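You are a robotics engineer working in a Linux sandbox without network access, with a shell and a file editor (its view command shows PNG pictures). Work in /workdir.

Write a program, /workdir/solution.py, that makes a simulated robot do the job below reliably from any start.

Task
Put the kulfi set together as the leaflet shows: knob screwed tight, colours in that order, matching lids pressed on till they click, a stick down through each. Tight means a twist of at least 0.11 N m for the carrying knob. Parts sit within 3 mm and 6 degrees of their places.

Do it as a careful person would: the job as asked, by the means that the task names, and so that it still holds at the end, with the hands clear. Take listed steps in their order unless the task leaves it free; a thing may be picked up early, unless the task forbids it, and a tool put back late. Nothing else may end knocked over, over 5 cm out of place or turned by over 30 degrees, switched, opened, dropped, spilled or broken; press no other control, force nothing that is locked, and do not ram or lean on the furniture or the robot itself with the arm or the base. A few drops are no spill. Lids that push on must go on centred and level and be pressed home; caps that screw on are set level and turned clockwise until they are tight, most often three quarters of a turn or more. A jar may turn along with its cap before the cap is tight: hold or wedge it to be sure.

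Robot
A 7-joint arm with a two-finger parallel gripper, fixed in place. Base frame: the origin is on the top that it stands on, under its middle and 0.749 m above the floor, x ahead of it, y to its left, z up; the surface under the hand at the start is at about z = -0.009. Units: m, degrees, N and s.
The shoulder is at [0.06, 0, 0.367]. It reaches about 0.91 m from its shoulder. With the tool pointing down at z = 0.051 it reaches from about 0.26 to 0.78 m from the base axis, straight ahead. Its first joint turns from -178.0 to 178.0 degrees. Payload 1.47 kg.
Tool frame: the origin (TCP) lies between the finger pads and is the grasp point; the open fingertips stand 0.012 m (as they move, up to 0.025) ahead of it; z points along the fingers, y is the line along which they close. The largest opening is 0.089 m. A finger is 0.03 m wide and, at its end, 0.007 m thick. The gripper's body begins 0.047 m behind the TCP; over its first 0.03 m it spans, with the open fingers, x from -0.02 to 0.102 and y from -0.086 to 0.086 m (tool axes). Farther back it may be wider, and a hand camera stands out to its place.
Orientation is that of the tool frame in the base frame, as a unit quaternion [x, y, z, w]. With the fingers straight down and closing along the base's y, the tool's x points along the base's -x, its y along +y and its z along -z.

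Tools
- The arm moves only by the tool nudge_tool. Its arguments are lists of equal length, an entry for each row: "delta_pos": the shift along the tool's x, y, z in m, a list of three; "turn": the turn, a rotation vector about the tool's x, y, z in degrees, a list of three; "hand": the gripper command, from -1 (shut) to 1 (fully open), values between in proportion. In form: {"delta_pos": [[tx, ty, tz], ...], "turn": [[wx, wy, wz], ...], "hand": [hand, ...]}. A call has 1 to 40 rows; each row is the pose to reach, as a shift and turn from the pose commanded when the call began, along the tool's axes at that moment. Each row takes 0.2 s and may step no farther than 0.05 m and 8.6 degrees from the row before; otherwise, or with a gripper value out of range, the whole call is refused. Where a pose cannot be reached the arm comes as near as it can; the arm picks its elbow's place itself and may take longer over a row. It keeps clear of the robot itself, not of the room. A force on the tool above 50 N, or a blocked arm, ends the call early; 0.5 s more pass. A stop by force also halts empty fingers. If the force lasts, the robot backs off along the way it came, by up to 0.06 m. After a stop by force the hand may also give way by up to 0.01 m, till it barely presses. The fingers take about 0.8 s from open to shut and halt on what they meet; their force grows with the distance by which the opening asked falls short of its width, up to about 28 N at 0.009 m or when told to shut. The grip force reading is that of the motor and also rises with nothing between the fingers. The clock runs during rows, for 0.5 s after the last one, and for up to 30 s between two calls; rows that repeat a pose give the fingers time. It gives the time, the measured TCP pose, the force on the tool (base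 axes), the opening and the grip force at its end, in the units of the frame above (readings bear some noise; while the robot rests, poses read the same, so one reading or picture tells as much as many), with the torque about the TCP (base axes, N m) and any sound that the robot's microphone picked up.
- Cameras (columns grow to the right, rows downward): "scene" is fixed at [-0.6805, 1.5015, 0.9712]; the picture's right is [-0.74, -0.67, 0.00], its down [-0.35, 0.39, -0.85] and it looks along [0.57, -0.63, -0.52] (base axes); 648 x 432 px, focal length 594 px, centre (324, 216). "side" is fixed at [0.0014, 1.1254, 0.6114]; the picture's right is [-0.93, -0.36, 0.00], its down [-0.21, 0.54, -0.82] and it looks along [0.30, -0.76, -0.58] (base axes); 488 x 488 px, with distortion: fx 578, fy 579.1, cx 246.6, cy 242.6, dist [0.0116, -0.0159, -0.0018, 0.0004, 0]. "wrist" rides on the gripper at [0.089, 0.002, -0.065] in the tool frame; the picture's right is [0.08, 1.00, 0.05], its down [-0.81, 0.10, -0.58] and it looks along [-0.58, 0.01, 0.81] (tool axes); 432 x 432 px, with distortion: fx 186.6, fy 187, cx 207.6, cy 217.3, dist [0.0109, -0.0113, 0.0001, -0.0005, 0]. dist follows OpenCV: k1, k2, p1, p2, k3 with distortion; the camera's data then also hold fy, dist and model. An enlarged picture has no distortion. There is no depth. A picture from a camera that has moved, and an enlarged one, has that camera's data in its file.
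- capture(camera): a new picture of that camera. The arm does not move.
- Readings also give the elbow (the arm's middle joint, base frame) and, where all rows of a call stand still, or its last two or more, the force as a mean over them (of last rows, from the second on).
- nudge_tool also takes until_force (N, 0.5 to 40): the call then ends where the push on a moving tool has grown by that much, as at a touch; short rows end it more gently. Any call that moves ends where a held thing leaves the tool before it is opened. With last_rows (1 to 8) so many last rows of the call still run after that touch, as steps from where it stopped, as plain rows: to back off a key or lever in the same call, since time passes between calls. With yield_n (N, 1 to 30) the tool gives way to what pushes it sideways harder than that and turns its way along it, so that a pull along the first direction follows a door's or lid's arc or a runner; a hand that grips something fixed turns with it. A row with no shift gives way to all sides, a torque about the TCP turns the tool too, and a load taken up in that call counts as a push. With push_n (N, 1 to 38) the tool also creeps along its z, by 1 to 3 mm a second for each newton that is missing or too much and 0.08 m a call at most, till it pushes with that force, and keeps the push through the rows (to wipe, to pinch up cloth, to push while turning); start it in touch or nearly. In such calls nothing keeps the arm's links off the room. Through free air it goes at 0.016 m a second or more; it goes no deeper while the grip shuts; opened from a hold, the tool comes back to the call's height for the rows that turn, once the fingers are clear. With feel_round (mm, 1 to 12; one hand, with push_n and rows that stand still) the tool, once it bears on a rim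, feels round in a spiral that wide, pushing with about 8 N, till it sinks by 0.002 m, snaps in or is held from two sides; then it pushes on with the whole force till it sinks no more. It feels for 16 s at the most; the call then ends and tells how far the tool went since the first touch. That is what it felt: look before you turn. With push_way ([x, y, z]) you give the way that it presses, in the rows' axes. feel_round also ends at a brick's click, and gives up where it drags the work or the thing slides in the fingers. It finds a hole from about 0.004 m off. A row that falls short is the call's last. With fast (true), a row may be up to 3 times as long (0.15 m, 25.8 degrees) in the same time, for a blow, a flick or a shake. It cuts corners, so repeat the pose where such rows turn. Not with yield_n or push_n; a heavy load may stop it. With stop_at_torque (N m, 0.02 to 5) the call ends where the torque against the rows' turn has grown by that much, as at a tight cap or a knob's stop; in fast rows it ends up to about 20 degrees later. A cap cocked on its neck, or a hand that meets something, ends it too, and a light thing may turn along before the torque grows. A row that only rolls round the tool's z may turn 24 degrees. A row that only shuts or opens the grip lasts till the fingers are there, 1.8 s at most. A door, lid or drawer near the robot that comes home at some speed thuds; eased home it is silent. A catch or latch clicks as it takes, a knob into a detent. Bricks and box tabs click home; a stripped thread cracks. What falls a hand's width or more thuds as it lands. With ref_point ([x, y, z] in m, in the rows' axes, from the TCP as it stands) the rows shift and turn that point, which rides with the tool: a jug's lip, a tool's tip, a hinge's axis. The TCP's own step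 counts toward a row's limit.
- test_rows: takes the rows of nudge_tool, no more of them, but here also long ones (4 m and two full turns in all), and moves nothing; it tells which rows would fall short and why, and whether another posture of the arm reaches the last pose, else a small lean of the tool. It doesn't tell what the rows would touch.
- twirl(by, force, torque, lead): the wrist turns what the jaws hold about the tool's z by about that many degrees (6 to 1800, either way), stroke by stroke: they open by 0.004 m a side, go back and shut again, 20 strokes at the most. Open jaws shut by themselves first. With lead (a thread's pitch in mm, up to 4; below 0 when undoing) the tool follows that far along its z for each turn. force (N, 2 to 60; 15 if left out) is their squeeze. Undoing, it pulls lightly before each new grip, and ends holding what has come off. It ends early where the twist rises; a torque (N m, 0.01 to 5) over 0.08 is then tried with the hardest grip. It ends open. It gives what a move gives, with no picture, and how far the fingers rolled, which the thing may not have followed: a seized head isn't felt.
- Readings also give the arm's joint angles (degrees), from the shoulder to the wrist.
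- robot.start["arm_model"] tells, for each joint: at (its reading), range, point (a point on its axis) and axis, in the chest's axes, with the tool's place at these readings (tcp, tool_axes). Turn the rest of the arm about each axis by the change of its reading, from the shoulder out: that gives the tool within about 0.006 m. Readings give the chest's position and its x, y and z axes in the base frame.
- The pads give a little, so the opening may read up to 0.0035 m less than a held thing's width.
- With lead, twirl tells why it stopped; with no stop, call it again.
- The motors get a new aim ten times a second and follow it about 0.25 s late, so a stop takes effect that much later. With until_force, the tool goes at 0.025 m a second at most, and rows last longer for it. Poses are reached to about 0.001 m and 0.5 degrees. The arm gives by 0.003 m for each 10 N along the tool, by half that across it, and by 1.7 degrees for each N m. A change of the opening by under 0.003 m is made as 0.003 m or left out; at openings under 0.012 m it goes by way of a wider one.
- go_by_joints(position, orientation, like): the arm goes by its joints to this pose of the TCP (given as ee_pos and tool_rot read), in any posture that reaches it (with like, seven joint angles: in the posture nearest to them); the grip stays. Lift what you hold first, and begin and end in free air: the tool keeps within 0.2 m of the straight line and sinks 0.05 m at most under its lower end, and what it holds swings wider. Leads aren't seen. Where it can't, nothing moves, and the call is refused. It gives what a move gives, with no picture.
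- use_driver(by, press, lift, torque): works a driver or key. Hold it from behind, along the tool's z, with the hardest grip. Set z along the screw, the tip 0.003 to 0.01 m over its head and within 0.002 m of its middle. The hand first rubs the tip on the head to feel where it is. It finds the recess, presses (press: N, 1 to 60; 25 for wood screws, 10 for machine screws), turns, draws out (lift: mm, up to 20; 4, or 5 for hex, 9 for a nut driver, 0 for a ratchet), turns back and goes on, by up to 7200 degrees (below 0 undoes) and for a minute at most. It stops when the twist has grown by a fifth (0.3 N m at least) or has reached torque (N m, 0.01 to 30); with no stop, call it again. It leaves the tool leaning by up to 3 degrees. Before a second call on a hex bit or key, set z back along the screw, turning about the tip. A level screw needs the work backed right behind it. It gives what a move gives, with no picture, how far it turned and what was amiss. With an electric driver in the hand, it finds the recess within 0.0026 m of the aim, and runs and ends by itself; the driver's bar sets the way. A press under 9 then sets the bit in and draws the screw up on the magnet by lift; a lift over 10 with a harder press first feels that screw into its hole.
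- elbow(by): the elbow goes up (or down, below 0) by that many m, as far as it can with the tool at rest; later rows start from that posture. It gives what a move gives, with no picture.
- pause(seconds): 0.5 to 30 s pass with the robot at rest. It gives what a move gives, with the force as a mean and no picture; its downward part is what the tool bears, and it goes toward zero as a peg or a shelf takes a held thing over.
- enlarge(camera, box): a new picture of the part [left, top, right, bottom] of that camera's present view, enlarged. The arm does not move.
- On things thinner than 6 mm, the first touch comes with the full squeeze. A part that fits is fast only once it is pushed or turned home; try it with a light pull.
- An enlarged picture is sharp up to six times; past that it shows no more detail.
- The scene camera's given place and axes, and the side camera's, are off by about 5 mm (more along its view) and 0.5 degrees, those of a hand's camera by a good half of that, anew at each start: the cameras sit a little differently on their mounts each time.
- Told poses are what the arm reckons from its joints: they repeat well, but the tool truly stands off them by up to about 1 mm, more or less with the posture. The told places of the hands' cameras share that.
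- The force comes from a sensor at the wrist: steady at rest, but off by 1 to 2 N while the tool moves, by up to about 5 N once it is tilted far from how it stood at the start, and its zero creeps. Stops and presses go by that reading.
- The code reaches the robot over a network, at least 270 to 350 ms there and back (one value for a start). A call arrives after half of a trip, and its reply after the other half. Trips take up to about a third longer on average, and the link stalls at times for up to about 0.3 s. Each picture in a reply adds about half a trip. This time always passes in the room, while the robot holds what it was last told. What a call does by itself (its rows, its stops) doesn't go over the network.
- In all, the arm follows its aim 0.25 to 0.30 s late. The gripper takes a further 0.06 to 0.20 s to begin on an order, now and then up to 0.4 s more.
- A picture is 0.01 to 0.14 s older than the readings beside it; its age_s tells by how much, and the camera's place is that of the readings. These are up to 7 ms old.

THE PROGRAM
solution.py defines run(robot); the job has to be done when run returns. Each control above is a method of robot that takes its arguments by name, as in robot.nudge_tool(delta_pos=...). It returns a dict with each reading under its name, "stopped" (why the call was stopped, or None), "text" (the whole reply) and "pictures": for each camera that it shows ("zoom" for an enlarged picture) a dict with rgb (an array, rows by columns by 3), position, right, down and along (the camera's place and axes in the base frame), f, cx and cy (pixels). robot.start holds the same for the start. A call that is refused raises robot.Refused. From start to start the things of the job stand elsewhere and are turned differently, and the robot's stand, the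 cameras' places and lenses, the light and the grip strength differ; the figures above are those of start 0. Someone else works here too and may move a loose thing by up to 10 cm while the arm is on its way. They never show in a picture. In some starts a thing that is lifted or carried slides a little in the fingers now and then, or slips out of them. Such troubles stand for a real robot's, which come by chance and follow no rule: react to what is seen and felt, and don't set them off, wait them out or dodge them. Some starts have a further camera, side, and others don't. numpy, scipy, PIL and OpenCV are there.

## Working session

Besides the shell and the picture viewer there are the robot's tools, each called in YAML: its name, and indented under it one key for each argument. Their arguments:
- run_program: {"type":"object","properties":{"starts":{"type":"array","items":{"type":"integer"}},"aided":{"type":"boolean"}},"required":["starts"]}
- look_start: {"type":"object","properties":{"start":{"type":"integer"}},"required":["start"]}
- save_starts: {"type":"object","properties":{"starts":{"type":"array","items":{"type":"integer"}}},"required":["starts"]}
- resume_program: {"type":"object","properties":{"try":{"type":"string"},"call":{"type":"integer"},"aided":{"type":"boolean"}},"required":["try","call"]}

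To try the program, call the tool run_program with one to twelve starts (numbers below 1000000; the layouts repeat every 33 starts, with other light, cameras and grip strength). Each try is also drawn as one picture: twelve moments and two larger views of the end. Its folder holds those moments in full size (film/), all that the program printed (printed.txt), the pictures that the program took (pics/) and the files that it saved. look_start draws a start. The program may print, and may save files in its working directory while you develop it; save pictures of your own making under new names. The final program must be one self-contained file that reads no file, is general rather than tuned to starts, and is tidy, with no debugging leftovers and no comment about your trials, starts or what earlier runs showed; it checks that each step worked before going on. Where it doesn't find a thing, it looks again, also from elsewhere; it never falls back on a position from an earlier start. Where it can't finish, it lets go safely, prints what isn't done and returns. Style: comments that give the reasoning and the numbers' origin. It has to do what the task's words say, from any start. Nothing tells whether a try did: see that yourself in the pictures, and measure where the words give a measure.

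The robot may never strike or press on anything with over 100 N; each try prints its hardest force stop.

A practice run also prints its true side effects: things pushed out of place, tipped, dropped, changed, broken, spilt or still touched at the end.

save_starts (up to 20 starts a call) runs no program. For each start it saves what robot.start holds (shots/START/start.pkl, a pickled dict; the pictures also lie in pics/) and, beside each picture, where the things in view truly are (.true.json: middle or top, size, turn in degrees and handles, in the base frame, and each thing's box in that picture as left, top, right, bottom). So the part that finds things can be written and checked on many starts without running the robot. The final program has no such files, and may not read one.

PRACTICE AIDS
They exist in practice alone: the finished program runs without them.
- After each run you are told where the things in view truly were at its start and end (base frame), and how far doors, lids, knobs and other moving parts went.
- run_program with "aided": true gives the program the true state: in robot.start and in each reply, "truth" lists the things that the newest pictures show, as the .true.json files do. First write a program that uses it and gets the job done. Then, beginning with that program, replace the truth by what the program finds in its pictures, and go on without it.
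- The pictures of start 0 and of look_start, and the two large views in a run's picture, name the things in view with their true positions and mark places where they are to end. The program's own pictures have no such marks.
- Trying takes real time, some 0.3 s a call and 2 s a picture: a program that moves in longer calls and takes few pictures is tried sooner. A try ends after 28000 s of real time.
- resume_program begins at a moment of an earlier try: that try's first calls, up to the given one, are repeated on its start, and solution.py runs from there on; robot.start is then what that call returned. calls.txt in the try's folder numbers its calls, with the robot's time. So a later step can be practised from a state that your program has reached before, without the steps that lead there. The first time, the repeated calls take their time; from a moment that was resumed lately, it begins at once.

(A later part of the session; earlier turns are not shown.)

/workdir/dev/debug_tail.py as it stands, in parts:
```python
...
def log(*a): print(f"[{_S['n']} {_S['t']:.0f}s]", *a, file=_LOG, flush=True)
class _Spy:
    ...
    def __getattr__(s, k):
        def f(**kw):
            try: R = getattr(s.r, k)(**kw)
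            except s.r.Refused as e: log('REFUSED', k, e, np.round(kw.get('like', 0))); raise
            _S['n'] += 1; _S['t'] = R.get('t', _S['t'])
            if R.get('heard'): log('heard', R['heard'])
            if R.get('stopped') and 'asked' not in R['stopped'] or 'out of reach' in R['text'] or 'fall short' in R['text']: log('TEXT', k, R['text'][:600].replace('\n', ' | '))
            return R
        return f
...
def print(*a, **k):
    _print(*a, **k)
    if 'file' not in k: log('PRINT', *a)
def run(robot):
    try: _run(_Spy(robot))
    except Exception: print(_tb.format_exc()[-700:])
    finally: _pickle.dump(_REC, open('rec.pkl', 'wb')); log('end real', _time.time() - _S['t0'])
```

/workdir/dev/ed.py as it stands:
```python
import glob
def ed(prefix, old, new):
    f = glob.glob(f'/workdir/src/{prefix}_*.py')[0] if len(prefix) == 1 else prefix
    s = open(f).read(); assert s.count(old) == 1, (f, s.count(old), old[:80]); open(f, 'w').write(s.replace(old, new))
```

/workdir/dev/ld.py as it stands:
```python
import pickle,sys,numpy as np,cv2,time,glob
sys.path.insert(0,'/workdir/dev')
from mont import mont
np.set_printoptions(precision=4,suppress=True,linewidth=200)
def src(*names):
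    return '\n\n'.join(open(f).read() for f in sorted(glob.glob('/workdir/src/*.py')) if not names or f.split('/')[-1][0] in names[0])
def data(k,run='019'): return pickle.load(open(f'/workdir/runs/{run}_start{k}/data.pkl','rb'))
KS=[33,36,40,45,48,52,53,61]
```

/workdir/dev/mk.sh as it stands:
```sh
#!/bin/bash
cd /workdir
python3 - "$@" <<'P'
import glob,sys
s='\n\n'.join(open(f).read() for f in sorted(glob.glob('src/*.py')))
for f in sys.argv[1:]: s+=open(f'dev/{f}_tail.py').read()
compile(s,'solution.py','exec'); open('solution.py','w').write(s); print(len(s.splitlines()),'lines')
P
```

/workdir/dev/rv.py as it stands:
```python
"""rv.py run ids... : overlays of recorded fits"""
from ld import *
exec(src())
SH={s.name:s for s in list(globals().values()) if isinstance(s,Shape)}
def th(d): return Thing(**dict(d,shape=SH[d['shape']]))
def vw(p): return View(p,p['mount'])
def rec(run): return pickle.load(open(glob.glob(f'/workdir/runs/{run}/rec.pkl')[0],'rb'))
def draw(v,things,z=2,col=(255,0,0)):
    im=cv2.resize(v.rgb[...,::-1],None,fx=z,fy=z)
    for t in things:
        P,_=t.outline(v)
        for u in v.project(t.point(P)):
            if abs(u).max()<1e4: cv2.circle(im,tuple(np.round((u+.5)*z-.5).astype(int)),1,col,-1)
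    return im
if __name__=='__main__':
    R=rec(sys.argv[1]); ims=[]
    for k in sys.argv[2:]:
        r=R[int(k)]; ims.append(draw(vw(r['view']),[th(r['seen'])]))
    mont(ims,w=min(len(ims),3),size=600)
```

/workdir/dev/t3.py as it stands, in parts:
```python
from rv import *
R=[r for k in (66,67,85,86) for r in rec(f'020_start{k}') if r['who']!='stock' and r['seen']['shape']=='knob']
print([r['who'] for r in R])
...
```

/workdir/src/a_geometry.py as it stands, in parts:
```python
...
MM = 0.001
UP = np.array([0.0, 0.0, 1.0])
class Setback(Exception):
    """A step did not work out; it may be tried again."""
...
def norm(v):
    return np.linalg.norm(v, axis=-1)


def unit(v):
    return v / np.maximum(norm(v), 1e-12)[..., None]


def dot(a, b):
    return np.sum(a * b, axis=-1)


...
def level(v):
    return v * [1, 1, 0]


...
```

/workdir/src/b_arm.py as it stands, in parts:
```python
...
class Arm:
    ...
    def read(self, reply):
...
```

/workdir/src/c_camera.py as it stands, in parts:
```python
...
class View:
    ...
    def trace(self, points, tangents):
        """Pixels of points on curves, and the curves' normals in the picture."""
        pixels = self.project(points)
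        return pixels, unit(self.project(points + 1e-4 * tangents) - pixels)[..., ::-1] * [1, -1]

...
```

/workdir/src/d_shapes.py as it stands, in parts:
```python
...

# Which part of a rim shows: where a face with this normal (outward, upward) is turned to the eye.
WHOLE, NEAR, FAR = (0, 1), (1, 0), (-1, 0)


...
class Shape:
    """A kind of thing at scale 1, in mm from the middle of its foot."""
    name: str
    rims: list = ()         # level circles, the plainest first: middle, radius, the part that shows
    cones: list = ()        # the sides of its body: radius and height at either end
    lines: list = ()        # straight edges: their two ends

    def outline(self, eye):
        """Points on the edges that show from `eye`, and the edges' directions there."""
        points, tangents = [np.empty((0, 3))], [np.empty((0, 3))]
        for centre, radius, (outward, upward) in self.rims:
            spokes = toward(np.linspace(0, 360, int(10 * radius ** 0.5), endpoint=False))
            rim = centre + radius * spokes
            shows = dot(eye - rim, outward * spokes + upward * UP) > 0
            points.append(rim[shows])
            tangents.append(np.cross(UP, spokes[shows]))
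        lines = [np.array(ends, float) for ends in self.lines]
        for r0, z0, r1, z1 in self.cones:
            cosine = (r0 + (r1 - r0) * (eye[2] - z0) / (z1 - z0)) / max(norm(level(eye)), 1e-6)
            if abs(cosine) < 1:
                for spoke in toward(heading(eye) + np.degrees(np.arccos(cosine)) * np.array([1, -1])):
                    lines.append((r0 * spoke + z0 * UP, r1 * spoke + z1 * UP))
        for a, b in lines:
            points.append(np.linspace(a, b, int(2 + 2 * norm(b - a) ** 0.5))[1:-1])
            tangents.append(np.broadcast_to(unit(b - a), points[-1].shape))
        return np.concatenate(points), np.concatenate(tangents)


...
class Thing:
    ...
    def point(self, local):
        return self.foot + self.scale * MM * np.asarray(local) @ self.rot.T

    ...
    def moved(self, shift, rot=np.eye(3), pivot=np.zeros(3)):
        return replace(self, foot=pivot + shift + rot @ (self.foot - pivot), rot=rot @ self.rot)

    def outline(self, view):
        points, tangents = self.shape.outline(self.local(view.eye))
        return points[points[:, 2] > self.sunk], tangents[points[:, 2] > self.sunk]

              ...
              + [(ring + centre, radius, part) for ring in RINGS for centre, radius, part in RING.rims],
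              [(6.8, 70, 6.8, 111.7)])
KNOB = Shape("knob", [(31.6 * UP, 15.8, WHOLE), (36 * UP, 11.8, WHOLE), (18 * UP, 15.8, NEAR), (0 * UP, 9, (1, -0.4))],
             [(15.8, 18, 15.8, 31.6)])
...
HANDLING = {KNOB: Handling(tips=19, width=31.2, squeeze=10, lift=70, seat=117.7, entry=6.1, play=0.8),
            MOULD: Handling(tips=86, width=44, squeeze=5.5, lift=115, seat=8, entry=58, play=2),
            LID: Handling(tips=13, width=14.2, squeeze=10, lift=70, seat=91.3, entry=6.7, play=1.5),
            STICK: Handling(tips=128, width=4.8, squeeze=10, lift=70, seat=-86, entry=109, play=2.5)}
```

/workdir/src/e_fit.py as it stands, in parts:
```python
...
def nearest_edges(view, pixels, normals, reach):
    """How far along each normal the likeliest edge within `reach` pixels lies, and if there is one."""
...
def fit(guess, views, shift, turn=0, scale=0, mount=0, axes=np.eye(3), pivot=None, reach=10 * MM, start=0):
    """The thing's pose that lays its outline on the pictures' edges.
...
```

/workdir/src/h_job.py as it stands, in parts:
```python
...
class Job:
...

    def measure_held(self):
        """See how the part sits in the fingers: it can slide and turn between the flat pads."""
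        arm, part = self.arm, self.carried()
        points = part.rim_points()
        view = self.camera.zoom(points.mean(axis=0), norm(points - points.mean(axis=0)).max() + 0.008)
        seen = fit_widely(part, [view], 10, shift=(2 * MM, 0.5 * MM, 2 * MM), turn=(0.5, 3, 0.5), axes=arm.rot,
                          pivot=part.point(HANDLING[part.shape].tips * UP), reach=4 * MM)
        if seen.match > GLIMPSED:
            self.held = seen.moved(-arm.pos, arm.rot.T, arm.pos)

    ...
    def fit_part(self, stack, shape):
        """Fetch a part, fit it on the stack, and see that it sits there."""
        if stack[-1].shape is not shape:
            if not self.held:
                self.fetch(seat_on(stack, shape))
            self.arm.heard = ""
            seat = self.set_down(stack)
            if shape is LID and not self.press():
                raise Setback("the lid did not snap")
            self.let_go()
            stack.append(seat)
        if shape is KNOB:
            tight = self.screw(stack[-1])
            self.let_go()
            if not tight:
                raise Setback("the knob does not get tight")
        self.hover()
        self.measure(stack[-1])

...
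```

View /workdir/dev/m0.png

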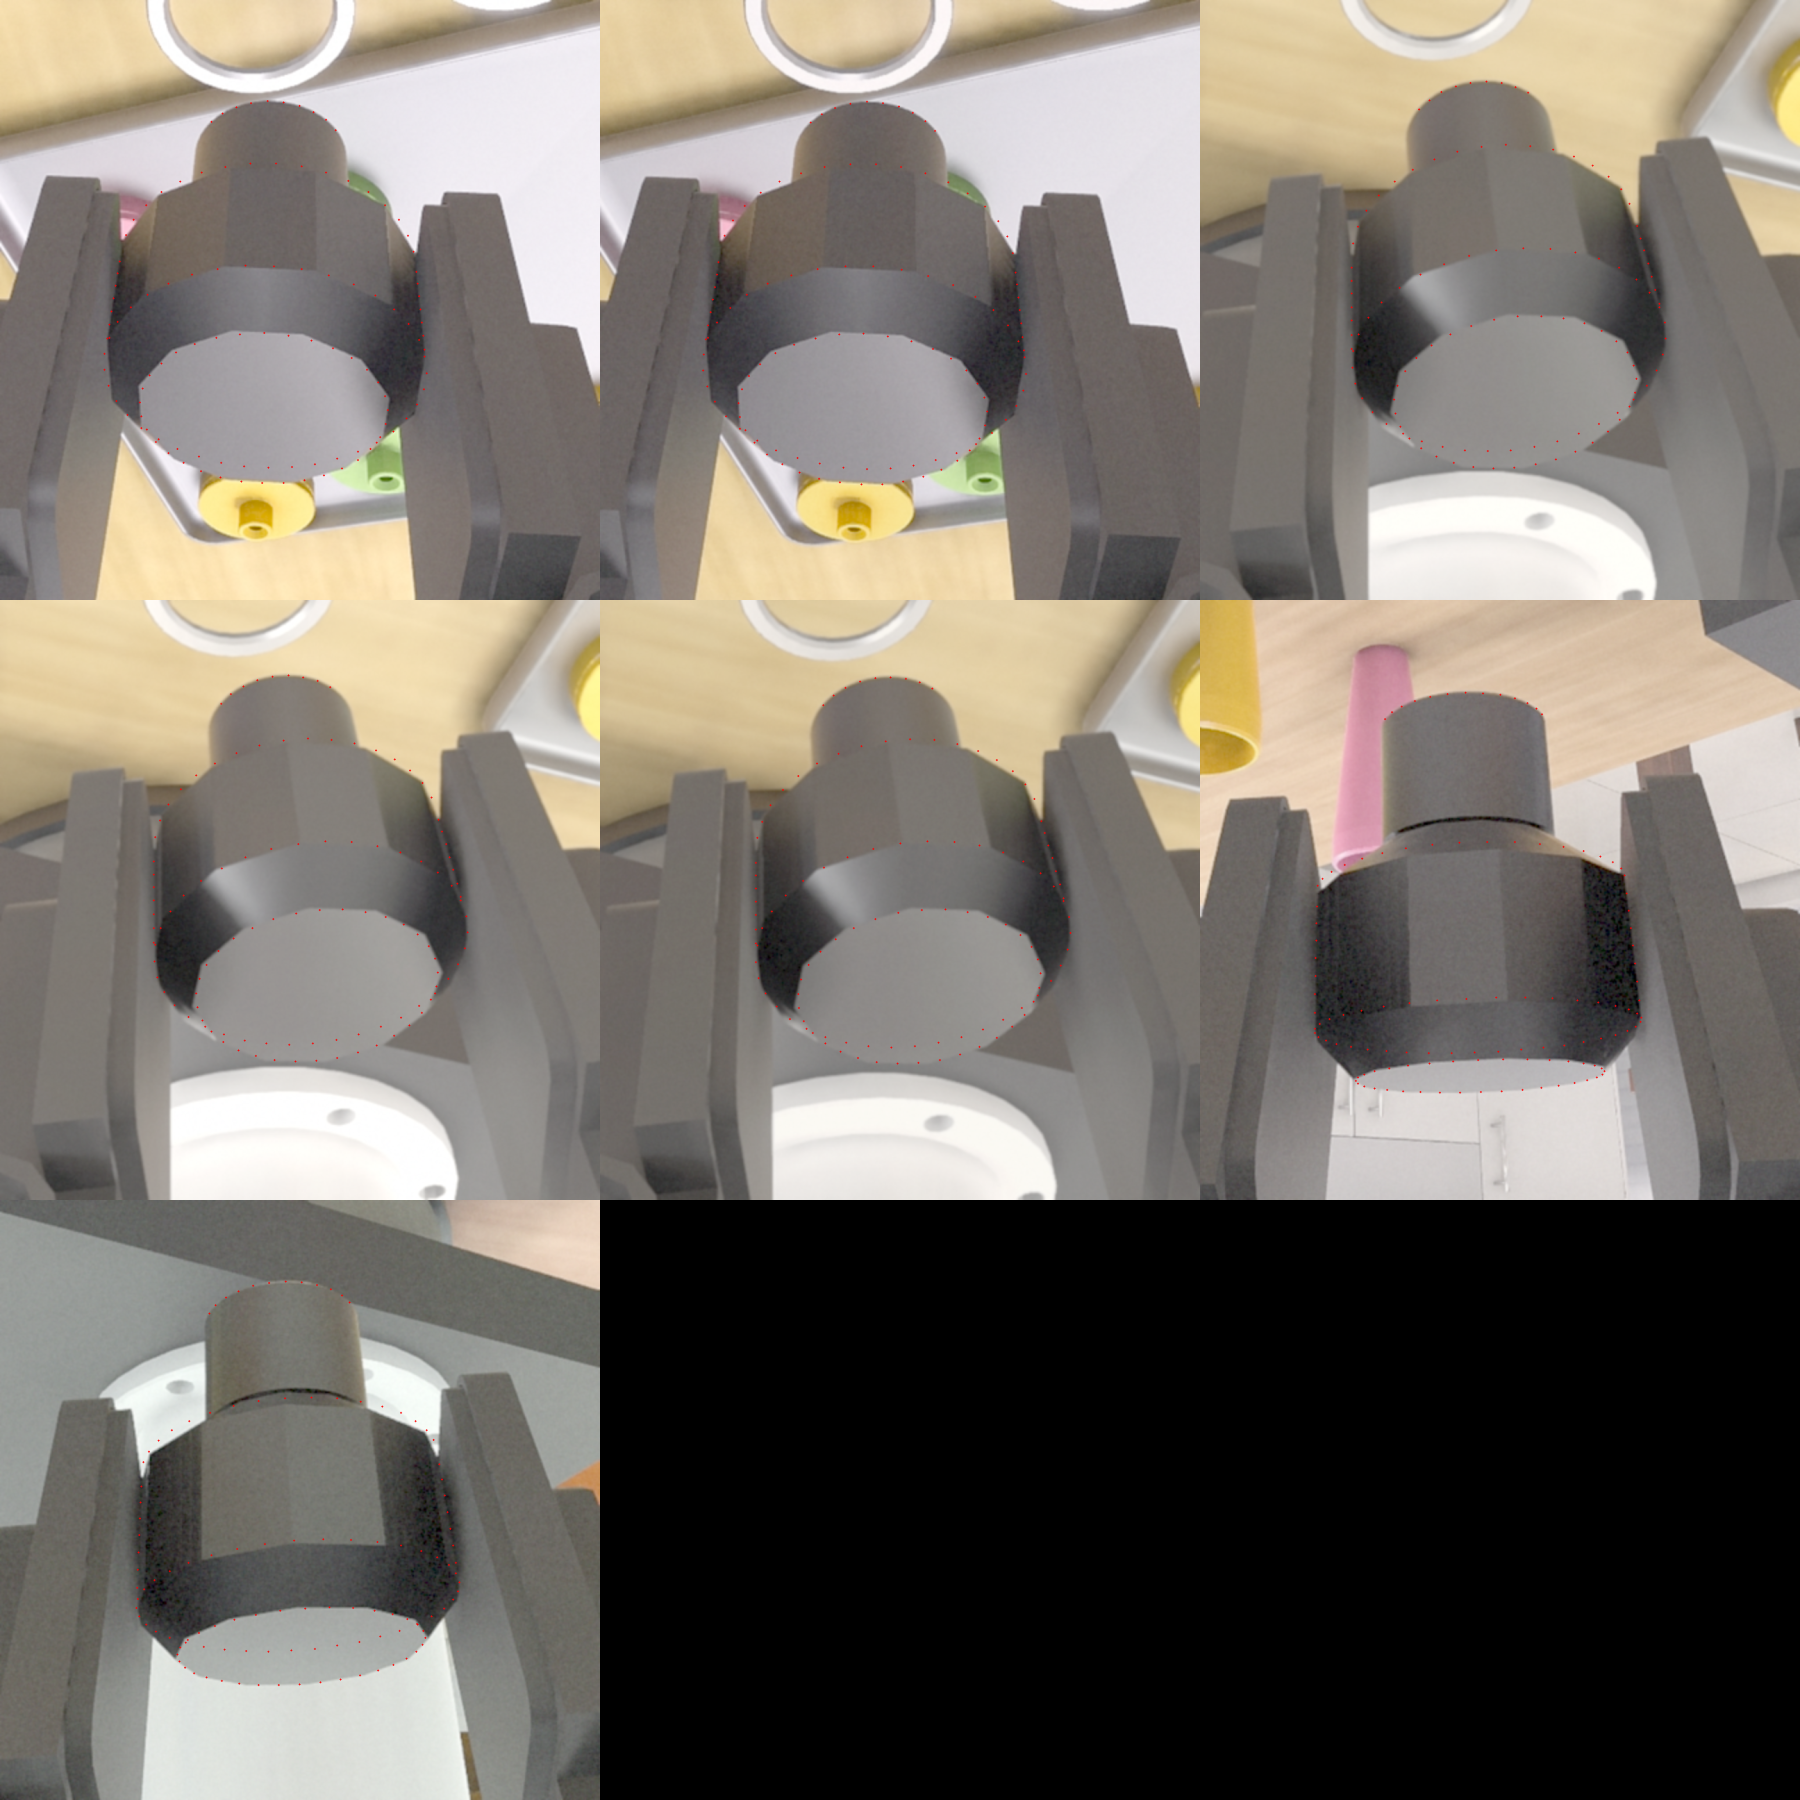

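```bash
cd /workdir/dev && python3 - <<'P'
from ed import ed
ed('d','''# Which part of a rim shows: where a face with this normal (outward, upward) is turned to the eye.
WHOLE, NEAR, FAR = (0, 1), (1, 0), (-1, 0)
''','''WHOLE, NEAR, FAR = 0, 1, -1     # which part of a rim stands out, as seen from the eye
''')
ed('d','''    cones: list = ()        # the sides of its body: radius and height at either end
''','''    profile: list = ()      # its round body: radius and height, from the bottom up
''')
ed('d','''        for centre, radius, (outward, upward) in self.rims:''','''        for centre, radius, part in self.rims:''')
ed('d','''dot(eye - rim, outward * spokes + upward * UP) > 0''','''part * dot(eye - rim, spokes) >= 0''')
ed('d','''        for r0, z0, r1, z1 in self.cones:
            cosine = (r0 + (r1 - r0) * (eye[2] - z0) / (z1 - z0)) / max(norm(level(eye)), 1e-6)
''','''        for (r0, z0), (r1, z1) in zip(self.profile, self.profile[1:]):
            cosine = (r0 + (r1 - r0) * (eye[2] - z0) / max(z1 - z0, 1e-6)) / max(norm(level(eye)), 1e-6)
''')
ed('d','''        return np.concatenate(points), np.concatenate(tangents)
''','''        points, tangents = np.concatenate(points), np.concatenate(tangents)
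        shows = ~self.hides(points, eye)
        return points[shows], tangents[shows]

    def hides(self, points, eye):
        """Whether its body stands between these points on it and the eye."""
        rays = points + np.geomspace(1, 50, 12)[:, None, None] * unit(eye - points)
        radii, heights = np.transpose(self.profile or [(0, 0)])
        return (norm(level(rays)) < np.interp(rays[..., 2], heights, radii, 0, 0) - 0.05).any(axis=0)
''')
ed('d','''[(6.8, 70, 6.8, 111.7)])''','''[(6.8, 70), (6.8, 111.7)])''')
s=open('/workdir/src/d_shapes.py').read()
a=s.index('KNOB = Shape'); b=s.index('HOLES = ')
s=s[:a]+'''KNOB = Shape("knob", [(31.6 * UP, 15.8, WHOLE), (36 * UP, 11.8, WHOLE), (19.2 * UP, 15.8, WHOLE), (0 * UP, 9, WHOLE)],
             [(9, 0), (9, 13), (15.8, 19.2), (15.8, 31.6), (11.8, 36)])
MOULD = Shape("mould", [(98 * UP, 20.2, WHOLE), (96.6 * UP, 22, FAR), (0 * UP, 13, WHOLE)], [(13, 0), (22, 89), (22, 96.6)])
LID = Shape("lid", [(11 * UP, 25.5, WHOLE), (0 * UP, 25.5, WHOLE), (22.7 * UP, 7.2, WHOLE), (22.7 * UP, 5.5, WHOLE)],
            [(25.5, 0), (25.5, 11), (7.2, 11), (7.2, 22.7)])
STICK = Shape("stick", [(150.5 * UP, 1.9, WHOLE), (0.5 * UP, 1.9, WHOLE)], [(2.4, 2), (2.4, 149)])

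'''+s[b:]
open('/workdir/src/d_shapes.py','w').write(s)
P
cat > t4.py <<'P'
from rv import *
TRUE={66:(1.0,-.009),67:(1.0,-.009),85:(.967,0),86:(1.078,-.003)}
def knob(q): return Shape('knob',[(q[0]*UP,q[1],0),(36*UP,q[2],0),(q[3]*UP,q[1],0),(q[5]*UP,q[4],0)],[(q[4],q[5]),(q[4],13),(q[1],q[3]),(q[1],q[0]),(q[2],36)])
def mould(q): return Shape('mould',[(98*UP,q[0],0),(q[1]*UP,q[2],FAR),(q[5]*UP,q[3],0)],[(q[3],q[5]),(q[2],q[4]),(q[2],q[1])])
def lid(q): return Shape('lid',[(q[0]*UP,q[1],0),(0*UP,q[2],0),(q[3]*UP,q[4],0),(q[3]*UP,q[5],0)],[(q[2],0),(q[1],q[0]),(q[4],q[0]),(q[4],q[3])])
for name,f,q in (('knob',knob,[31.6,15.8,11.8,19.2,9,0]),('mould',mould,[20.2,96.6,22,13,89,0]),('lid',lid,[11,25.5,25.5,22.7,7.2,5.5])):
  for k in TRUE:
    R=[r for r in rec(f'020_start{k}') if r['who']!='stock' and r['seen']['shape']==name][:10]
    if not R: continue
    V=[vw(r['view']) for r in R]; T=[replace(th(r['seen']),scale=TRUE[k][0]) for r in R]; p=np.array(q,float)
    for it in range(6):
        T=[fit(replace(t,shape=f(p)),[v],(.001,.001,.0001 if r['who']!='measure_held' else .001),0.3,reach=.0015) for t,v,r in zip(T,V,R)]
        for j in range(len(p)):
            ds=np.linspace(-1,1,9)*[1,.6,.4,.3,.2,.2][it]
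            def sc(t,v):
                P,Tn=t.outline(v); u,n=v.trace(t.point(P),Tn@t.rot.T); o,ok=nearest_edges(v,u,n,4); return (ok*np.exp(-(o/1.0)**2)).mean()
            p[j]+=ds[np.argmax([sum(sc(replace(t,shape=f(p+d*np.eye(len(p))[j])),v) for t,v in zip(T,V)) for d in ds])]
    print(name,k,p.round(2),np.round([t.match for t in T],2),'z',[round((t.foot[2]-TRUE[k][1])*1000,1) for t,r in zip(T,R) if r['who']!='measure_held'])
P
python3 t4.py 2>&1 | sed 's/np.float64//g'
```

```text
knob 66 [31.6  15.8  11.8  19.02  9.    0.  ] [0.69 0.64 0.62 0.61 0.7 ] z [(3.9), (116.2), (111.8)]
knob 67 [31.65 15.8  11.9  18.7   9.05 -0.05] [0.8  0.6  0.62 0.58 0.72 0.56] z [(3.2), (117.0), (111.5)]
knob 85 [31.95 15.65 11.73 18.9   8.95  0.12] [0.71 0.69 0.68 0.68 0.67 0.64] z [(2.3), (113.1), (113.2), (111.8), (107.1)]
knob 86 [31.92 15.7  11.75 18.85  9.    0.02] [0.75 0.64 0.53 0.61] z [(4.5), (128.8), (121.5)]
mould 66 [19.95 96.52 21.92 12.88 90.32 -1.38] [0.92 0.85 0.94 0.94 0.83 0.95 0.93 0.79 0.96 0.93] z [(4.6), (9.0), (4.3), (9.4), (4.3), (9.2), (4.7)]
mould 67 [20.2  96.8  22.08 12.7  88.63 -0.2 ] [0.9  0.77 0.91 0.85 0.75 0.9  0.83 0.79 0.9  0.9 ] z [(3.5), (7.8), (-0.6), (7.9), (-0.8), (8.2), (3.4)]
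mould 85 [19.95 96.9  21.8  12.72 87.92 -0.85] [0.93 0.84 0.93 0.93 0.84 0.92 0.95 0.87 0.96 0.95] z [(3.5), (8.2), (3.9), (8.4), (3.8), (7.8), (3.7)]
mould 86 [20.2  96.75 22.05 12.85 87.8  -1.05] [0.91 0.82 0.88 0.89 0.8  0.92 0.89] z [(4.4), (9.7), (0.3), (9.6), (3.9)]
lid 66 [10.95 25.45 25.5  22.5   7.02  5.45] [0.74 0.69 0.81 0.76 0.69 0.75 0.73 0.72 0.72 0.8 ] z [(4.5), (98.5), (4.6), (98.4), (4.7), (98.3), (4.1)]
lid 85 [11.   25.4  25.35 22.48  6.95  5.45] [0.79 0.7  0.71 0.8  0.73 0.67 0.76 0.74 0.76 0.74] z [(3.3), (94.3), (3.2), (94.3), (4.2), (3.9), (3.9), (3.9)]
```

```bash
cd /workdir/dev && python3 - <<'P'
from ed import ed
s=open('/workdir/src/d_shapes.py').read()
a=s.index('KNOB = Shape'); b=s.index('STICK = ')
s=s[:a]+'''KNOB = Shape("knob", [(31.8 * UP, 15.75, WHOLE), (36 * UP, 11.8, WHOLE), (18.9 * UP, 15.75, WHOLE), (0 * UP, 9, WHOLE)],
             [(9, 0), (9, 13), (15.75, 18.9), (15.75, 31.8), (11.8, 36)])
MOULD = Shape("mould", [(98 * UP, 20.1, WHOLE), (96.7 * UP, 22, FAR), (0 * UP, 12.9, WHOLE)],
              [(12.9, 0), (22, 88.5), (22, 96.7)])
LID = Shape("lid", [(11 * UP, 25.45, WHOLE), (0 * UP, 25.45, WHOLE), (22.5 * UP, 7, WHOLE), (22.5 * UP, 5.45, WHOLE)],
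            [(25.45, 0), (25.45, 11), (7, 11), (7, 22.5)])
'''+s[b:]
open('/workdir/src/d_shapes.py','w').write(s)
ed('h','''            if not tight:
                raise Setback("the knob does not get tight")
''','''            if not tight:
                raise Setback("the knob does not get tight")
            stack[-1] = stack[-1].moved(-self.scene.scale * MM * HANDLING[KNOB].entry * UP)
''')
ed('/workdir/dev/debug_tail.py',"""log('TEXT', k, R['text'][:600].replace('\\n', ' | '))""","""log('TEXT', k, R['ee_pos'], R['finger_gap'], R['force'], R['text'].split('chest axes')[-1].split('\\n', 1)[-1][:400].replace('\\n', ' | '))""")
ed('/workdir/dev/debug_tail.py',"""log('heard', R['heard'])""","""log('heard', R['heard'], R['ee_pos'], R['finger_gap'])""")
ed('/workdir/dev/debug_tail.py',"""print(_tb.format_exc()[-700:])""","""log(_tb.format_exc()); _print(_tb.format_exc()[-200:])""")
P
./mk.sh debug
```

```text
1453 lines
```

run_program:
  starts: [100,119,118,114,107,111,102,124]

```text
start 100: the program ran to its end; ended at 909 s after 526 calls; force stops 0; side effects: kulfi mould is still touched; picture: runs/023_start100/film.png
truly, at the start (base frame, m): kulfi stand middle [0.294, 0.12, 0.053], turned -90.0 degrees; pink kulfi mould middle [0.284, 0.292, 0.044], turned -31.0 degrees; bamboo stick middle [0.388, 0.341, 0.074], turned -130.0 degrees; green kulfi mould middle [0.047, 0.363, 0.04], turned -54.0 degrees; bamboo stick middle [0.36, 0.333, 0.074], turned -78.0 degrees; yellow kulfi mould middle [0.254, 0.375, 0.044], turned 168.0 degrees; bamboo stick middle [0.379, 0.385, 0.074], turned -132.0 degrees; pink kulfi mould middle [-0.051, 0.384, 0.04], turned -102.0 degrees; bamboo stick middle [0.351, 0.377, 0.074], turned -78.0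 degrees; green kulfi mould middle [0.245, 0.473, 0.044], turned -56.0 degrees; bamboo stick middle [0.375, 0.428, 0.074], turned -78.0 degrees; yellow kulfi mould middle [0.169, 0.318, 0.044], turned -153.0 degrees; bamboo stick middle [0.341, 0.421, 0.074], turned -78.0 degrees; carrying knob middle [0.289, -0.126, 0.013], turned 172.0 degrees; pink mould lid middle [0.403, -0.159, 0.006], turned 163.0 degrees; green mould lid middle [0.369, -0.08, 0.006], turned -145.0 degrees
truly, at the end (base frame, m): kulfi stand middle [0.293, 0.12, 0.053], turned -90.0 degrees; pink kulfi mould middle [0.293, 0.056, 0.048], turned 132.0 degrees; bamboo stick middle [0.388, 0.341, 0.074], turned -130.0 degrees; green kulfi mould middle [0.239, 0.154, 0.048], turned -117.0 degrees; bamboo stick middle [0.36, 0.333, 0.074], turned -78.0 degrees; yellow kulfi mould middle [0.254, 0.375, 0.044], turned 168.0 degrees; bamboo stick middle [0.379, 0.385, 0.074], turned -132.0 degrees; pink kulfi mould middle [0.293, 0.184, 0.048], turned 168.0 degrees; bamboo stick middle [0.351, 0.377, 0.074], turned -78.0 degrees; green kulfi mould middle [0.235, 0.153, 0.176], turned -146.0 degrees; bamboo stick middle [0.375, 0.428, 0.074], turned -78.0 degrees; yellow kulfi mould middle [0.169, 0.318, 0.044], turned -153.0 degrees; bamboo stick middle [0.341, 0.421, 0.074], turned -78.0 degrees; carrying knob middle [0.293, 0.12, 0.121], turned 62.0 degrees; pink mould lid middle [0.403, -0.159, 0.006], turned 163.0 degrees; green mould lid middle [0.369, -0.08, 0.006], turned -145.0 degrees
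mould: it slipped out of the fingers
mould: the ring is not at its place on the stand
mould: the mould does not go into its seat
mould: the ring is not at its place on the stand
mould: the ring is not at its place on the stand
mould: the ring is not at its place on the stand
~~~~~~^^^^^^^^^^^
  File "solution.py", line 1180, in measure
    raise Unseen(f"the {thing.shape.name} is not at its place on the stand")
<run_path>.Unseen: the ring is not at its place on the stand

start 119: the program ran to its end; ended at 1297 s after 681 calls; force stops 0; side effects: none; picture: runs/023_start119/film.png
truly, at the start (base frame, m): kulfi stand middle [0.248, 0.107, 0.064], turned -84.0 degrees; pink kulfi mould middle [0.252, 0.265, 0.053], turned 133.0 degrees; bamboo stick middle [0.334, 0.34, 0.086], turned -61.0 degrees; green kulfi mould middle [0.133, 0.259, 0.053], turned -47.0 degrees; bamboo stick middle [0.296, 0.333, 0.086], turned -77.0 degrees; yellow kulfi mould middle [0.187, 0.35, 0.053], turned -52.0 degrees; bamboo stick middle [0.321, 0.39, 0.086], turned -77.0 degrees; pink kulfi mould middle [0.019, 0.363, 0.05], turned -49.0 degrees; bamboo stick middle [0.29, 0.379, 0.086], turned -89.0 degrees; green kulfi mould middle [0.181, 0.444, 0.053], turned -112.0 degrees; bamboo stick middle [0.314, 0.437, 0.086], turned -40.0 degrees; yellow kulfi mould middle [0.095, 0.414, 0.053], turned 128.0 degrees; bamboo stick middle [0.278, 0.428, 0.086], turned -78.0 degrees; carrying knob middle [0.28, -0.069, 0.02], turned -48.0 degrees; pink mould lid middle [0.38, -0.15, 0.013], turned 150.0 degrees; green mould lid middle [0.209, -0.116, 0.013], turned 1.0 degrees
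truly, at the end (base frame, m): kulfi stand middle [0.248, 0.107, 0.064], turned -84.0 degrees; pink kulfi mould middle [0.256, 0.038, 0.058], turned 76.0 degrees; bamboo stick middle [0.185, 0.135, 0.091], turned -82.0 degrees; green kulfi mould middle [0.185, 0.135, 0.058], turned 83.0 degrees; bamboo stick middle [0.192, 0.066, 0.091], turned -95.0 degrees; yellow kulfi mould middle [0.191, 0.067, 0.058], turned 39.0 degrees; bamboo stick middle [0.241, 0.176, 0.091], turned -128.0 degrees; pink kulfi mould middle [0.242, 0.176, 0.058], turned -116.0 degrees; bamboo stick middle [0.255, 0.038, 0.091], turned 20.0 degrees; green kulfi mould middle [0.31, 0.079, 0.058], turned 67.0 degrees; bamboo stick middle [0.304, 0.147, 0.091], turned -74.0 degrees; yellow kulfi mould middle [0.304, 0.147, 0.058], turned -131.0 degrees; bamboo stick middle [0.31, 0.078, 0.091], turned -88.0 degrees; carrying knob middle [0.248, 0.107, 0.137], turned 59.0 degrees; pink mould lid middle [0.256, 0.038, 0.115], turned 33.0 degrees; green mould lid middle [0.31, 0.079, 0.115], turned 70.0 degrees

start 118: the program ran to its end; ended at 1179 s after 650 calls; force stops 0; side effects: none; picture: runs/023_start118/film.png
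truly, at the start (base frame, m): kulfi stand middle [0.285, 0.168, 0.059], turned -100.0 degrees; green kulfi mould middle [0.267, 0.429, 0.051], turned -90.0 degrees; bamboo stick middle [0.404, 0.382, 0.08], turned -38.0 degrees; yellow kulfi mould middle [0.183, 0.368, 0.051], turned -8.0 degrees; bamboo stick middle [0.373, 0.372, 0.08], turned -40.0 degrees; pink kulfi mould middle [0.271, 0.339, 0.051], turned 12.0 degrees; bamboo stick middle [0.39, 0.424, 0.08], turned -74.0 degrees; green kulfi mould middle [0.299, 0.519, 0.051], turned 21.0 degrees; bamboo stick middle [0.363, 0.415, 0.08], turned -59.0 degrees; yellow kulfi mould middle [0.188, 0.528, 0.051], turned -152.0 degrees; bamboo stick middle [0.382, 0.466, 0.08], turned -63.0 degrees; pink kulfi mould middle [0.047, 0.424, 0.047], turned -67.0 degrees; bamboo stick middle [0.348, 0.456, 0.08], turned -37.0 degrees; carrying knob middle [0.15, -0.098, 0.021], turned -121.0 degrees; green mould lid middle [0.264, -0.103, 0.015], turned -52.0 degrees; yellow mould lid middle [0.177, -0.022, 0.015], turned -10.0 degrees
truly, at the end (base frame, m): kulfi stand middle [0.286, 0.168, 0.059], turned -100.0 degrees; green kulfi mould middle [0.275, 0.107, 0.054], turned 166.0 degrees; bamboo stick middle [0.239, 0.208, 0.083], turned -48.0 degrees; yellow kulfi mould middle [0.239, 0.208, 0.054], turned -81.0 degrees; bamboo stick middle [0.228, 0.147, 0.083], turned -30.0 degrees; pink kulfi mould middle [0.228, 0.147, 0.054], turned -145.0 degrees; bamboo stick middle [0.333, 0.128, 0.083], turned -90.0 degrees; green kulfi mould middle [0.297, 0.229, 0.054], turned -18.0 degrees; bamboo stick middle [0.274, 0.107, 0.083], turned 122.0 degrees; yellow kulfi mould middle [0.333, 0.128, 0.054], turned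 170.0 degrees; bamboo stick middle [0.344, 0.19, 0.083], turned -92.0 degrees; pink kulfi mould middle [0.344, 0.189, 0.054], turned -121.0 degrees; bamboo stick middle [0.297, 0.228, 0.083], turned -41.0 degrees; carrying knob middle [0.286, 0.168, 0.125], turned -11.0 degrees; green mould lid middle [0.297, 0.229, 0.105], turned 4.0 degrees; yellow mould lid middle [0.333, 0.128, 0.105], turned -91.0 degrees

start 114: the program ran to its end; ended at 1305 s after 684 calls; force stops 0; side effects: none; picture: runs/023_start114/film.png
truly, at the start (base frame, m): kulfi stand middle [0.281, 0.042, 0.054], turned -118.0 degrees; green kulfi mould middle [0.399, 0.351, 0.045], turned 127.0 degrees; bamboo stick middle [0.44, 0.222, 0.075], turned -117.0 degrees; pink kulfi mould middle [0.276, 0.331, 0.045], turned 0.0 degrees; bamboo stick middle [0.409, 0.238, 0.075], turned -117.0 degrees; yellow kulfi mould middle [0.354, 0.277, 0.045], turned -39.0 degrees; bamboo stick middle [0.461, 0.264, 0.075], turned -117.0 degrees; green kulfi mould middle [0.362, 0.191, 0.045], turned -6.0 degrees; bamboo stick middle [0.432, 0.275, 0.075], turned -157.0 degrees; pink kulfi mould middle [0.237, 0.431, 0.041], turned -3.0 degrees; bamboo stick middle [0.482, 0.305, 0.075], turned -124.0 degrees; yellow kulfi mould middle [0.272, 0.226, 0.045], turned -146.0 degrees; bamboo stick middle [0.456, 0.321, 0.075], turned -63.0 degrees; carrying knob middle [0.305, -0.329, 0.013], turned -159.0 degrees; green mould lid middle [0.162, -0.163, 0.007], turned 154.0 degrees; pink mould lid middle [0.211, -0.277, 0.007], turned -99.0 degrees
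truly, at the end (base frame, m): kulfi stand middle [0.28, 0.042, 0.054], turned -119.0 degrees; green kulfi mould middle [0.311, 0.099, 0.049], turned 17.0 degrees; bamboo stick middle [0.249, -0.016, 0.08], turned -136.0 degrees; pink kulfi mould middle [0.246, 0.097, 0.049], turned -99.0 degrees; bamboo stick middle [0.215, 0.04, 0.08], turned -133.0 degrees; yellow kulfi mould middle [0.345, 0.043, 0.049], turned 131.0 degrees; bamboo stick middle [0.313, -0.015, 0.08], turned -106.0 degrees; green kulfi mould middle [0.249, -0.015, 0.049], turned -47.0 degrees; bamboo stick middle [0.245, 0.097, 0.08], turned -125.0 degrees; pink kulfi mould middle [0.313, -0.015, 0.049], turned -118.0 degrees; bamboo stick middle [0.345, 0.043, 0.08], turned -154.0 degrees; yellow kulfi mould middle [0.215, 0.04, 0.049], turned 104.0 degrees; bamboo stick middle [0.311, 0.098, 0.08], turned -83.0 degrees; carrying knob middle [0.28, 0.042, 0.124], turned -178.0 degrees; green mould lid middle [0.311, 0.099, 0.103], turned -167.0 degrees; pink mould lid middle [0.246, 0.097, 0.103], turned -8.0 degrees

start 107: the program ran to its end; ended at 1318 s after 694 calls; force stops 0; side effects: none; picture: runs/023_start107/film.png
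truly, at the start (base frame, m): kulfi stand middle [0.255, 0.191, 0.063], turned -88.0 degrees; green kulfi mould middle [0.063, 0.551, 0.053], turned 15.0 degrees; bamboo stick middle [0.289, 0.431, 0.085], turned -79.0 degrees; pink kulfi mould middle [0.13, 0.525, 0.053], turned -9.0 degrees; bamboo stick middle [0.248, 0.427, 0.085], turned -110.0 degrees; yellow kulfi mould middle [0.147, 0.454, 0.053], turned 11.0 degrees; bamboo stick middle [0.28, 0.478, 0.085], turned -49.0 degrees; green kulfi mould middle [0.114, 0.366, 0.053], turned -65.0 degrees; bamboo stick middle [0.245, 0.468, 0.085], turned -96.0 degrees; pink kulfi mould middle [0.045, 0.487, 0.053], turned -164.0 degrees; bamboo stick middle [0.27, 0.525, 0.085], turned -77.0 degrees; yellow kulfi mould middle [0.178, 0.367, 0.053], turned 142.0 degrees; bamboo stick middle [0.234, 0.518, 0.085], turned -56.0 degrees; carrying knob middle [0.364, -0.015, 0.02], turned 99.0 degrees; green mould lid middle [0.177, 0.034, 0.013], turned 42.0 degrees; pink mould lid middle [0.201, -0.066, 0.013], turned -117.0 degrees
truly, at the end (base frame, m): kulfi stand middle [0.255, 0.191, 0.063], turned -88.0 degrees; green kulfi mould middle [0.252, 0.259, 0.057], turned -26.0 degrees; bamboo stick middle [0.258, 0.123, 0.089], turned -98.0 degrees; pink kulfi mould middle [0.315, 0.159, 0.057], turned -58.0 degrees; bamboo stick middle [0.198, 0.154, 0.089], turned -137.0 degrees; yellow kulfi mould middle [0.312, 0.227, 0.057], turned -150.0 degrees; bamboo stick middle [0.315, 0.159, 0.089], turned -69.0 degrees; green kulfi mould middle [0.257, 0.123, 0.057], turned 84.0 degrees; bamboo stick middle [0.195, 0.223, 0.089], turned -150.0 degrees; pink kulfi mould middle [0.194, 0.223, 0.057], turned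 134.0 degrees; bamboo stick middle [0.312, 0.227, 0.089], turned -109.0 degrees; yellow kulfi mould middle [0.197, 0.154, 0.057], turned 92.0 degrees; bamboo stick middle [0.252, 0.26, 0.089], turned -75.0 degrees; carrying knob middle [0.255, 0.191, 0.135], turned 98.0 degrees; green mould lid middle [0.252, 0.259, 0.113], turned -179.0 degrees; pink mould lid middle [0.315, 0.159, 0.113], turned -67.0 degrees
lid: the fingers missed the lid
lid: the lid is no longer where it was

start 111: the program ran to its end; ended at 1165 s after 612 calls; force stops 0; side effects: none; picture: runs/023_start111/film.png
truly, at the start (base frame, m): kulfi stand middle [0.298, -0.367, 0.059], turned 135.0 degrees; green kulfi mould middle [0.741, -0.239, 0.046], turned 7.0 degrees; bamboo stick middle [0.599, -0.5, 0.08], turned -14.0 degrees; yellow kulfi mould middle [0.477, -0.378, 0.05], turned 168.0 degrees; bamboo stick middle [0.596, -0.529, 0.08], turned -6.0 degrees; pink kulfi mould middle [0.515, -0.294, 0.05], turned 112.0 degrees; bamboo stick middle [0.556, -0.49, 0.08], turned -6.0 degrees; green kulfi mould middle [0.643, -0.344, 0.05], turned 115.0 degrees; bamboo stick middle [0.552, -0.524, 0.08], turned -6.0 degrees; yellow kulfi mould middle [0.629, -0.433, 0.05], turned -108.0 degrees; bamboo stick middle [0.512, -0.486, 0.08], turned -6.0 degrees; pink kulfi mould middle [0.581, -0.385, 0.05], turned -162.0 degrees; bamboo stick middle [0.508, -0.519, 0.08], turned -6.0 degrees; carrying knob middle [-0.087, -0.27, 0.019], turned 138.0 degrees; green mould lid middle [-0.079, -0.175, 0.013], turned -39.0 degrees; yellow mould lid middle [-0.062, -0.343, 0.013], turned -163.0 degrees
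truly, at the end (base frame, m): kulfi stand middle [0.298, -0.367, 0.059], turned 135.0 degrees; green kulfi mould middle [0.358, -0.35, 0.054], turned 143.0 degrees; bamboo stick middle [0.282, -0.427, 0.083], turned -14.0 degrees; yellow kulfi mould middle [0.314, -0.306, 0.054], turned 128.0 degrees; bamboo stick middle [0.342, -0.411, 0.083], turned 119.0 degrees; pink kulfi mould middle [0.253, -0.322, 0.054], turned 71.0 degrees; bamboo stick middle [0.236, -0.383, 0.083], turned -33.0 degrees; green kulfi mould middle [0.237, -0.383, 0.054], turned 16.0 degrees; bamboo stick middle [0.359, -0.35, 0.083], turned -16.0 degrees; yellow kulfi mould middle [0.281, -0.427, 0.054], turned -148.0 degrees; bamboo stick middle [0.254, -0.322, 0.083], turned -12.0 degrees; pink kulfi mould middle [0.342, -0.412, 0.054], turned -141.0 degrees; bamboo stick middle [0.313, -0.306, 0.083], turned -2.0 degrees; carrying knob middle [0.298, -0.367, 0.126], turned -168.0 degrees; green mould lid middle [0.358, -0.35, 0.105], turned 7.0 degrees; yellow mould lid middle [0.314, -0.306, 0.105], turned -105.0 degrees

start 102: the program ran to its end; ended at 355 s after 218 calls; force stops 0; side effects: none; picture: runs/023_start102/film.png
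truly, at the start (base frame, m): kulfi stand middle [0.26, -0.414, 0.051], turned 152.0 degrees; yellow kulfi mould middle [0.423, -0.438, 0.043], turned 35.0 degrees; bamboo stick middle [0.449, -0.528, 0.072], turned 168.0 degrees; pink kulfi mould middle [0.439, -0.333, 0.043], turned -88.0 degrees; bamboo stick middle [0.455, -0.495, 0.072], turned 168.0 degrees; green kulfi mould middle [0.678, -0.328, 0.039], turned 104.0 degrees; bamboo stick middle [0.492, -0.537, 0.072], turned 168.0 degrees; yellow kulfi mould middle [0.593, -0.364, 0.043], turned 5.0 degrees; bamboo stick middle [0.499, -0.504, 0.072], turned 168.0 degrees; pink kulfi mould middle [0.591, -0.438, 0.043], turned 51.0 degrees; bamboo stick middle [0.535, -0.546, 0.072], turned 168.0 degrees; green kulfi mould middle [0.484, -0.439, 0.043], turned -9.0 degrees; bamboo stick middle [0.542, -0.513, 0.072], turned 168.0 degrees; carrying knob middle [-0.079, -0.314, 0.012], turned 36.0 degrees; yellow mould lid middle [0.06, -0.439, 0.006], turned -157.0 degrees; pink mould lid middle [0.109, -0.292, 0.006], turned 102.0 degrees
truly, at the end (base frame, m): kulfi stand middle [0.26, -0.414, 0.051], turned 152.0 degrees; yellow kulfi mould middle [0.423, -0.438, 0.043], turned 35.0 degrees; bamboo stick middle [0.449, -0.528, 0.072], turned 168.0 degrees; pink kulfi mould middle [0.439, -0.333, 0.043], turned -88.0 degrees; bamboo stick middle [0.455, -0.495, 0.072], turned 168.0 degrees; green kulfi mould middle [0.678, -0.328, 0.039], turned 104.0 degrees; bamboo stick middle [0.492, -0.537, 0.072], turned 168.0 degrees; yellow kulfi mould middle [0.593, -0.364, 0.043], turned 5.0 degrees; bamboo stick middle [0.499, -0.504, 0.072], turned 168.0 degrees; pink kulfi mould middle [0.591, -0.438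, 0.043], turned 51.0 degrees; bamboo stick middle [0.535, -0.546, 0.072], turned 168.0 degrees; green kulfi mould middle [0.484, -0.439, 0.043], turned -9.0 degrees; bamboo stick middle [0.542, -0.513, 0.072], turned 168.0 degrees; carrying knob middle [-0.106, -0.375, 0.009], turned 16.0 degrees; yellow mould lid middle [0.06, -0.439, 0.006], turned -157.0 degrees; pink mould lid middle [0.109, -0.292, 0.006], turned 102.0 degrees
knob: the fingers missed the knob
knob: the knob is no longer where it was
knob: no black knob is in sight
knob: the knob is no longer where it was
knob: no black knob is in sight
knob: the knob is no longer where it was
1414, in f
    r = g(s, *a, **k)
  File "solution.py", line 1199, in recheck
    raise Unseen(f"the {part.shape.name} is no longer where it was")
<run_path>.Unseen: the knob is no longer where it was

start 124: the program ran to its end; ended at 1222 s after 662 calls; force stops 0; side effects: none; picture: runs/023_start124/film.png
truly, at the start (base frame, m): kulfi stand middle [0.29, 0.063, 0.057], turned -105.0 degrees; green kulfi mould middle [0.164, 0.442, 0.044], turned -82.0 degrees; bamboo stick middle [0.424, 0.26, 0.077], turned -113.0 degrees; pink kulfi mould middle [0.336, 0.326, 0.048], turned 145.0 degrees; bamboo stick middle [0.391, 0.265, 0.077], turned -92.0 degrees; yellow kulfi mould middle [0.205, 0.26, 0.048], turned 111.0 degrees; bamboo stick middle [0.421, 0.309, 0.077], turned -72.0 degrees; green kulfi mould middle [0.33, 0.401, 0.048], turned -26.0 degrees; bamboo stick middle [0.392, 0.308, 0.077], turned -115.0 degrees; pink kulfi mould middle [0.103, 0.365, 0.044], turned 154.0 degrees; bamboo stick middle [0.422, 0.349, 0.077], turned -38.0 degrees; yellow kulfi mould middle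 [0.308, 0.256, 0.048], turned 178.0 degrees; bamboo stick middle [0.394, 0.352, 0.077], turned -92.0 degrees; carrying knob middle [0.371, -0.217, 0.018], turned -39.0 degrees; green mould lid middle [0.195, -0.272, 0.012], turned -103.0 degrees; pink mould lid middle [0.302, -0.221, 0.012], turned -30.0 degrees
truly, at the end (base frame, m): kulfi stand middle [0.29, 0.063, 0.057], turned -105.0 degrees; green kulfi mould middle [0.273, 0.003, 0.052], turned -32.0 degrees; bamboo stick middle [0.273, 0.003, 0.081], turned -150.0 degrees; pink kulfi mould middle [0.333, 0.019, 0.052], turned 145.0 degrees; bamboo stick middle [0.23, 0.048, 0.081], turned -113.0 degrees; yellow kulfi mould middle [0.23, 0.047, 0.052], turned 100.0 degrees; bamboo stick middle [0.334, 0.019, 0.081], turned -75.0 degrees; green kulfi mould middle [0.306, 0.122, 0.052], turned -126.0 degrees; bamboo stick middle [0.246, 0.106, 0.081], turned 27.0 degrees; pink kulfi mould middle [0.246, 0.107, 0.052], turned -114.0 degrees; bamboo stick middle [0.35, 0.079, 0.081], turned 11.0 degrees; yellow kulfi mould middle [0.349, 0.078, 0.052], turned -4.0 degrees; bamboo stick middle [0.307, 0.122, 0.081], turned 148.0 degrees; carrying knob middle [0.29, 0.063, 0.122], turned 158.0 degrees; green mould lid middle [0.306, 0.122, 0.102], turned -23.0 degrees; pink mould lid middle [0.246, 0.107, 0.102], turned 42.0 degrees
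```

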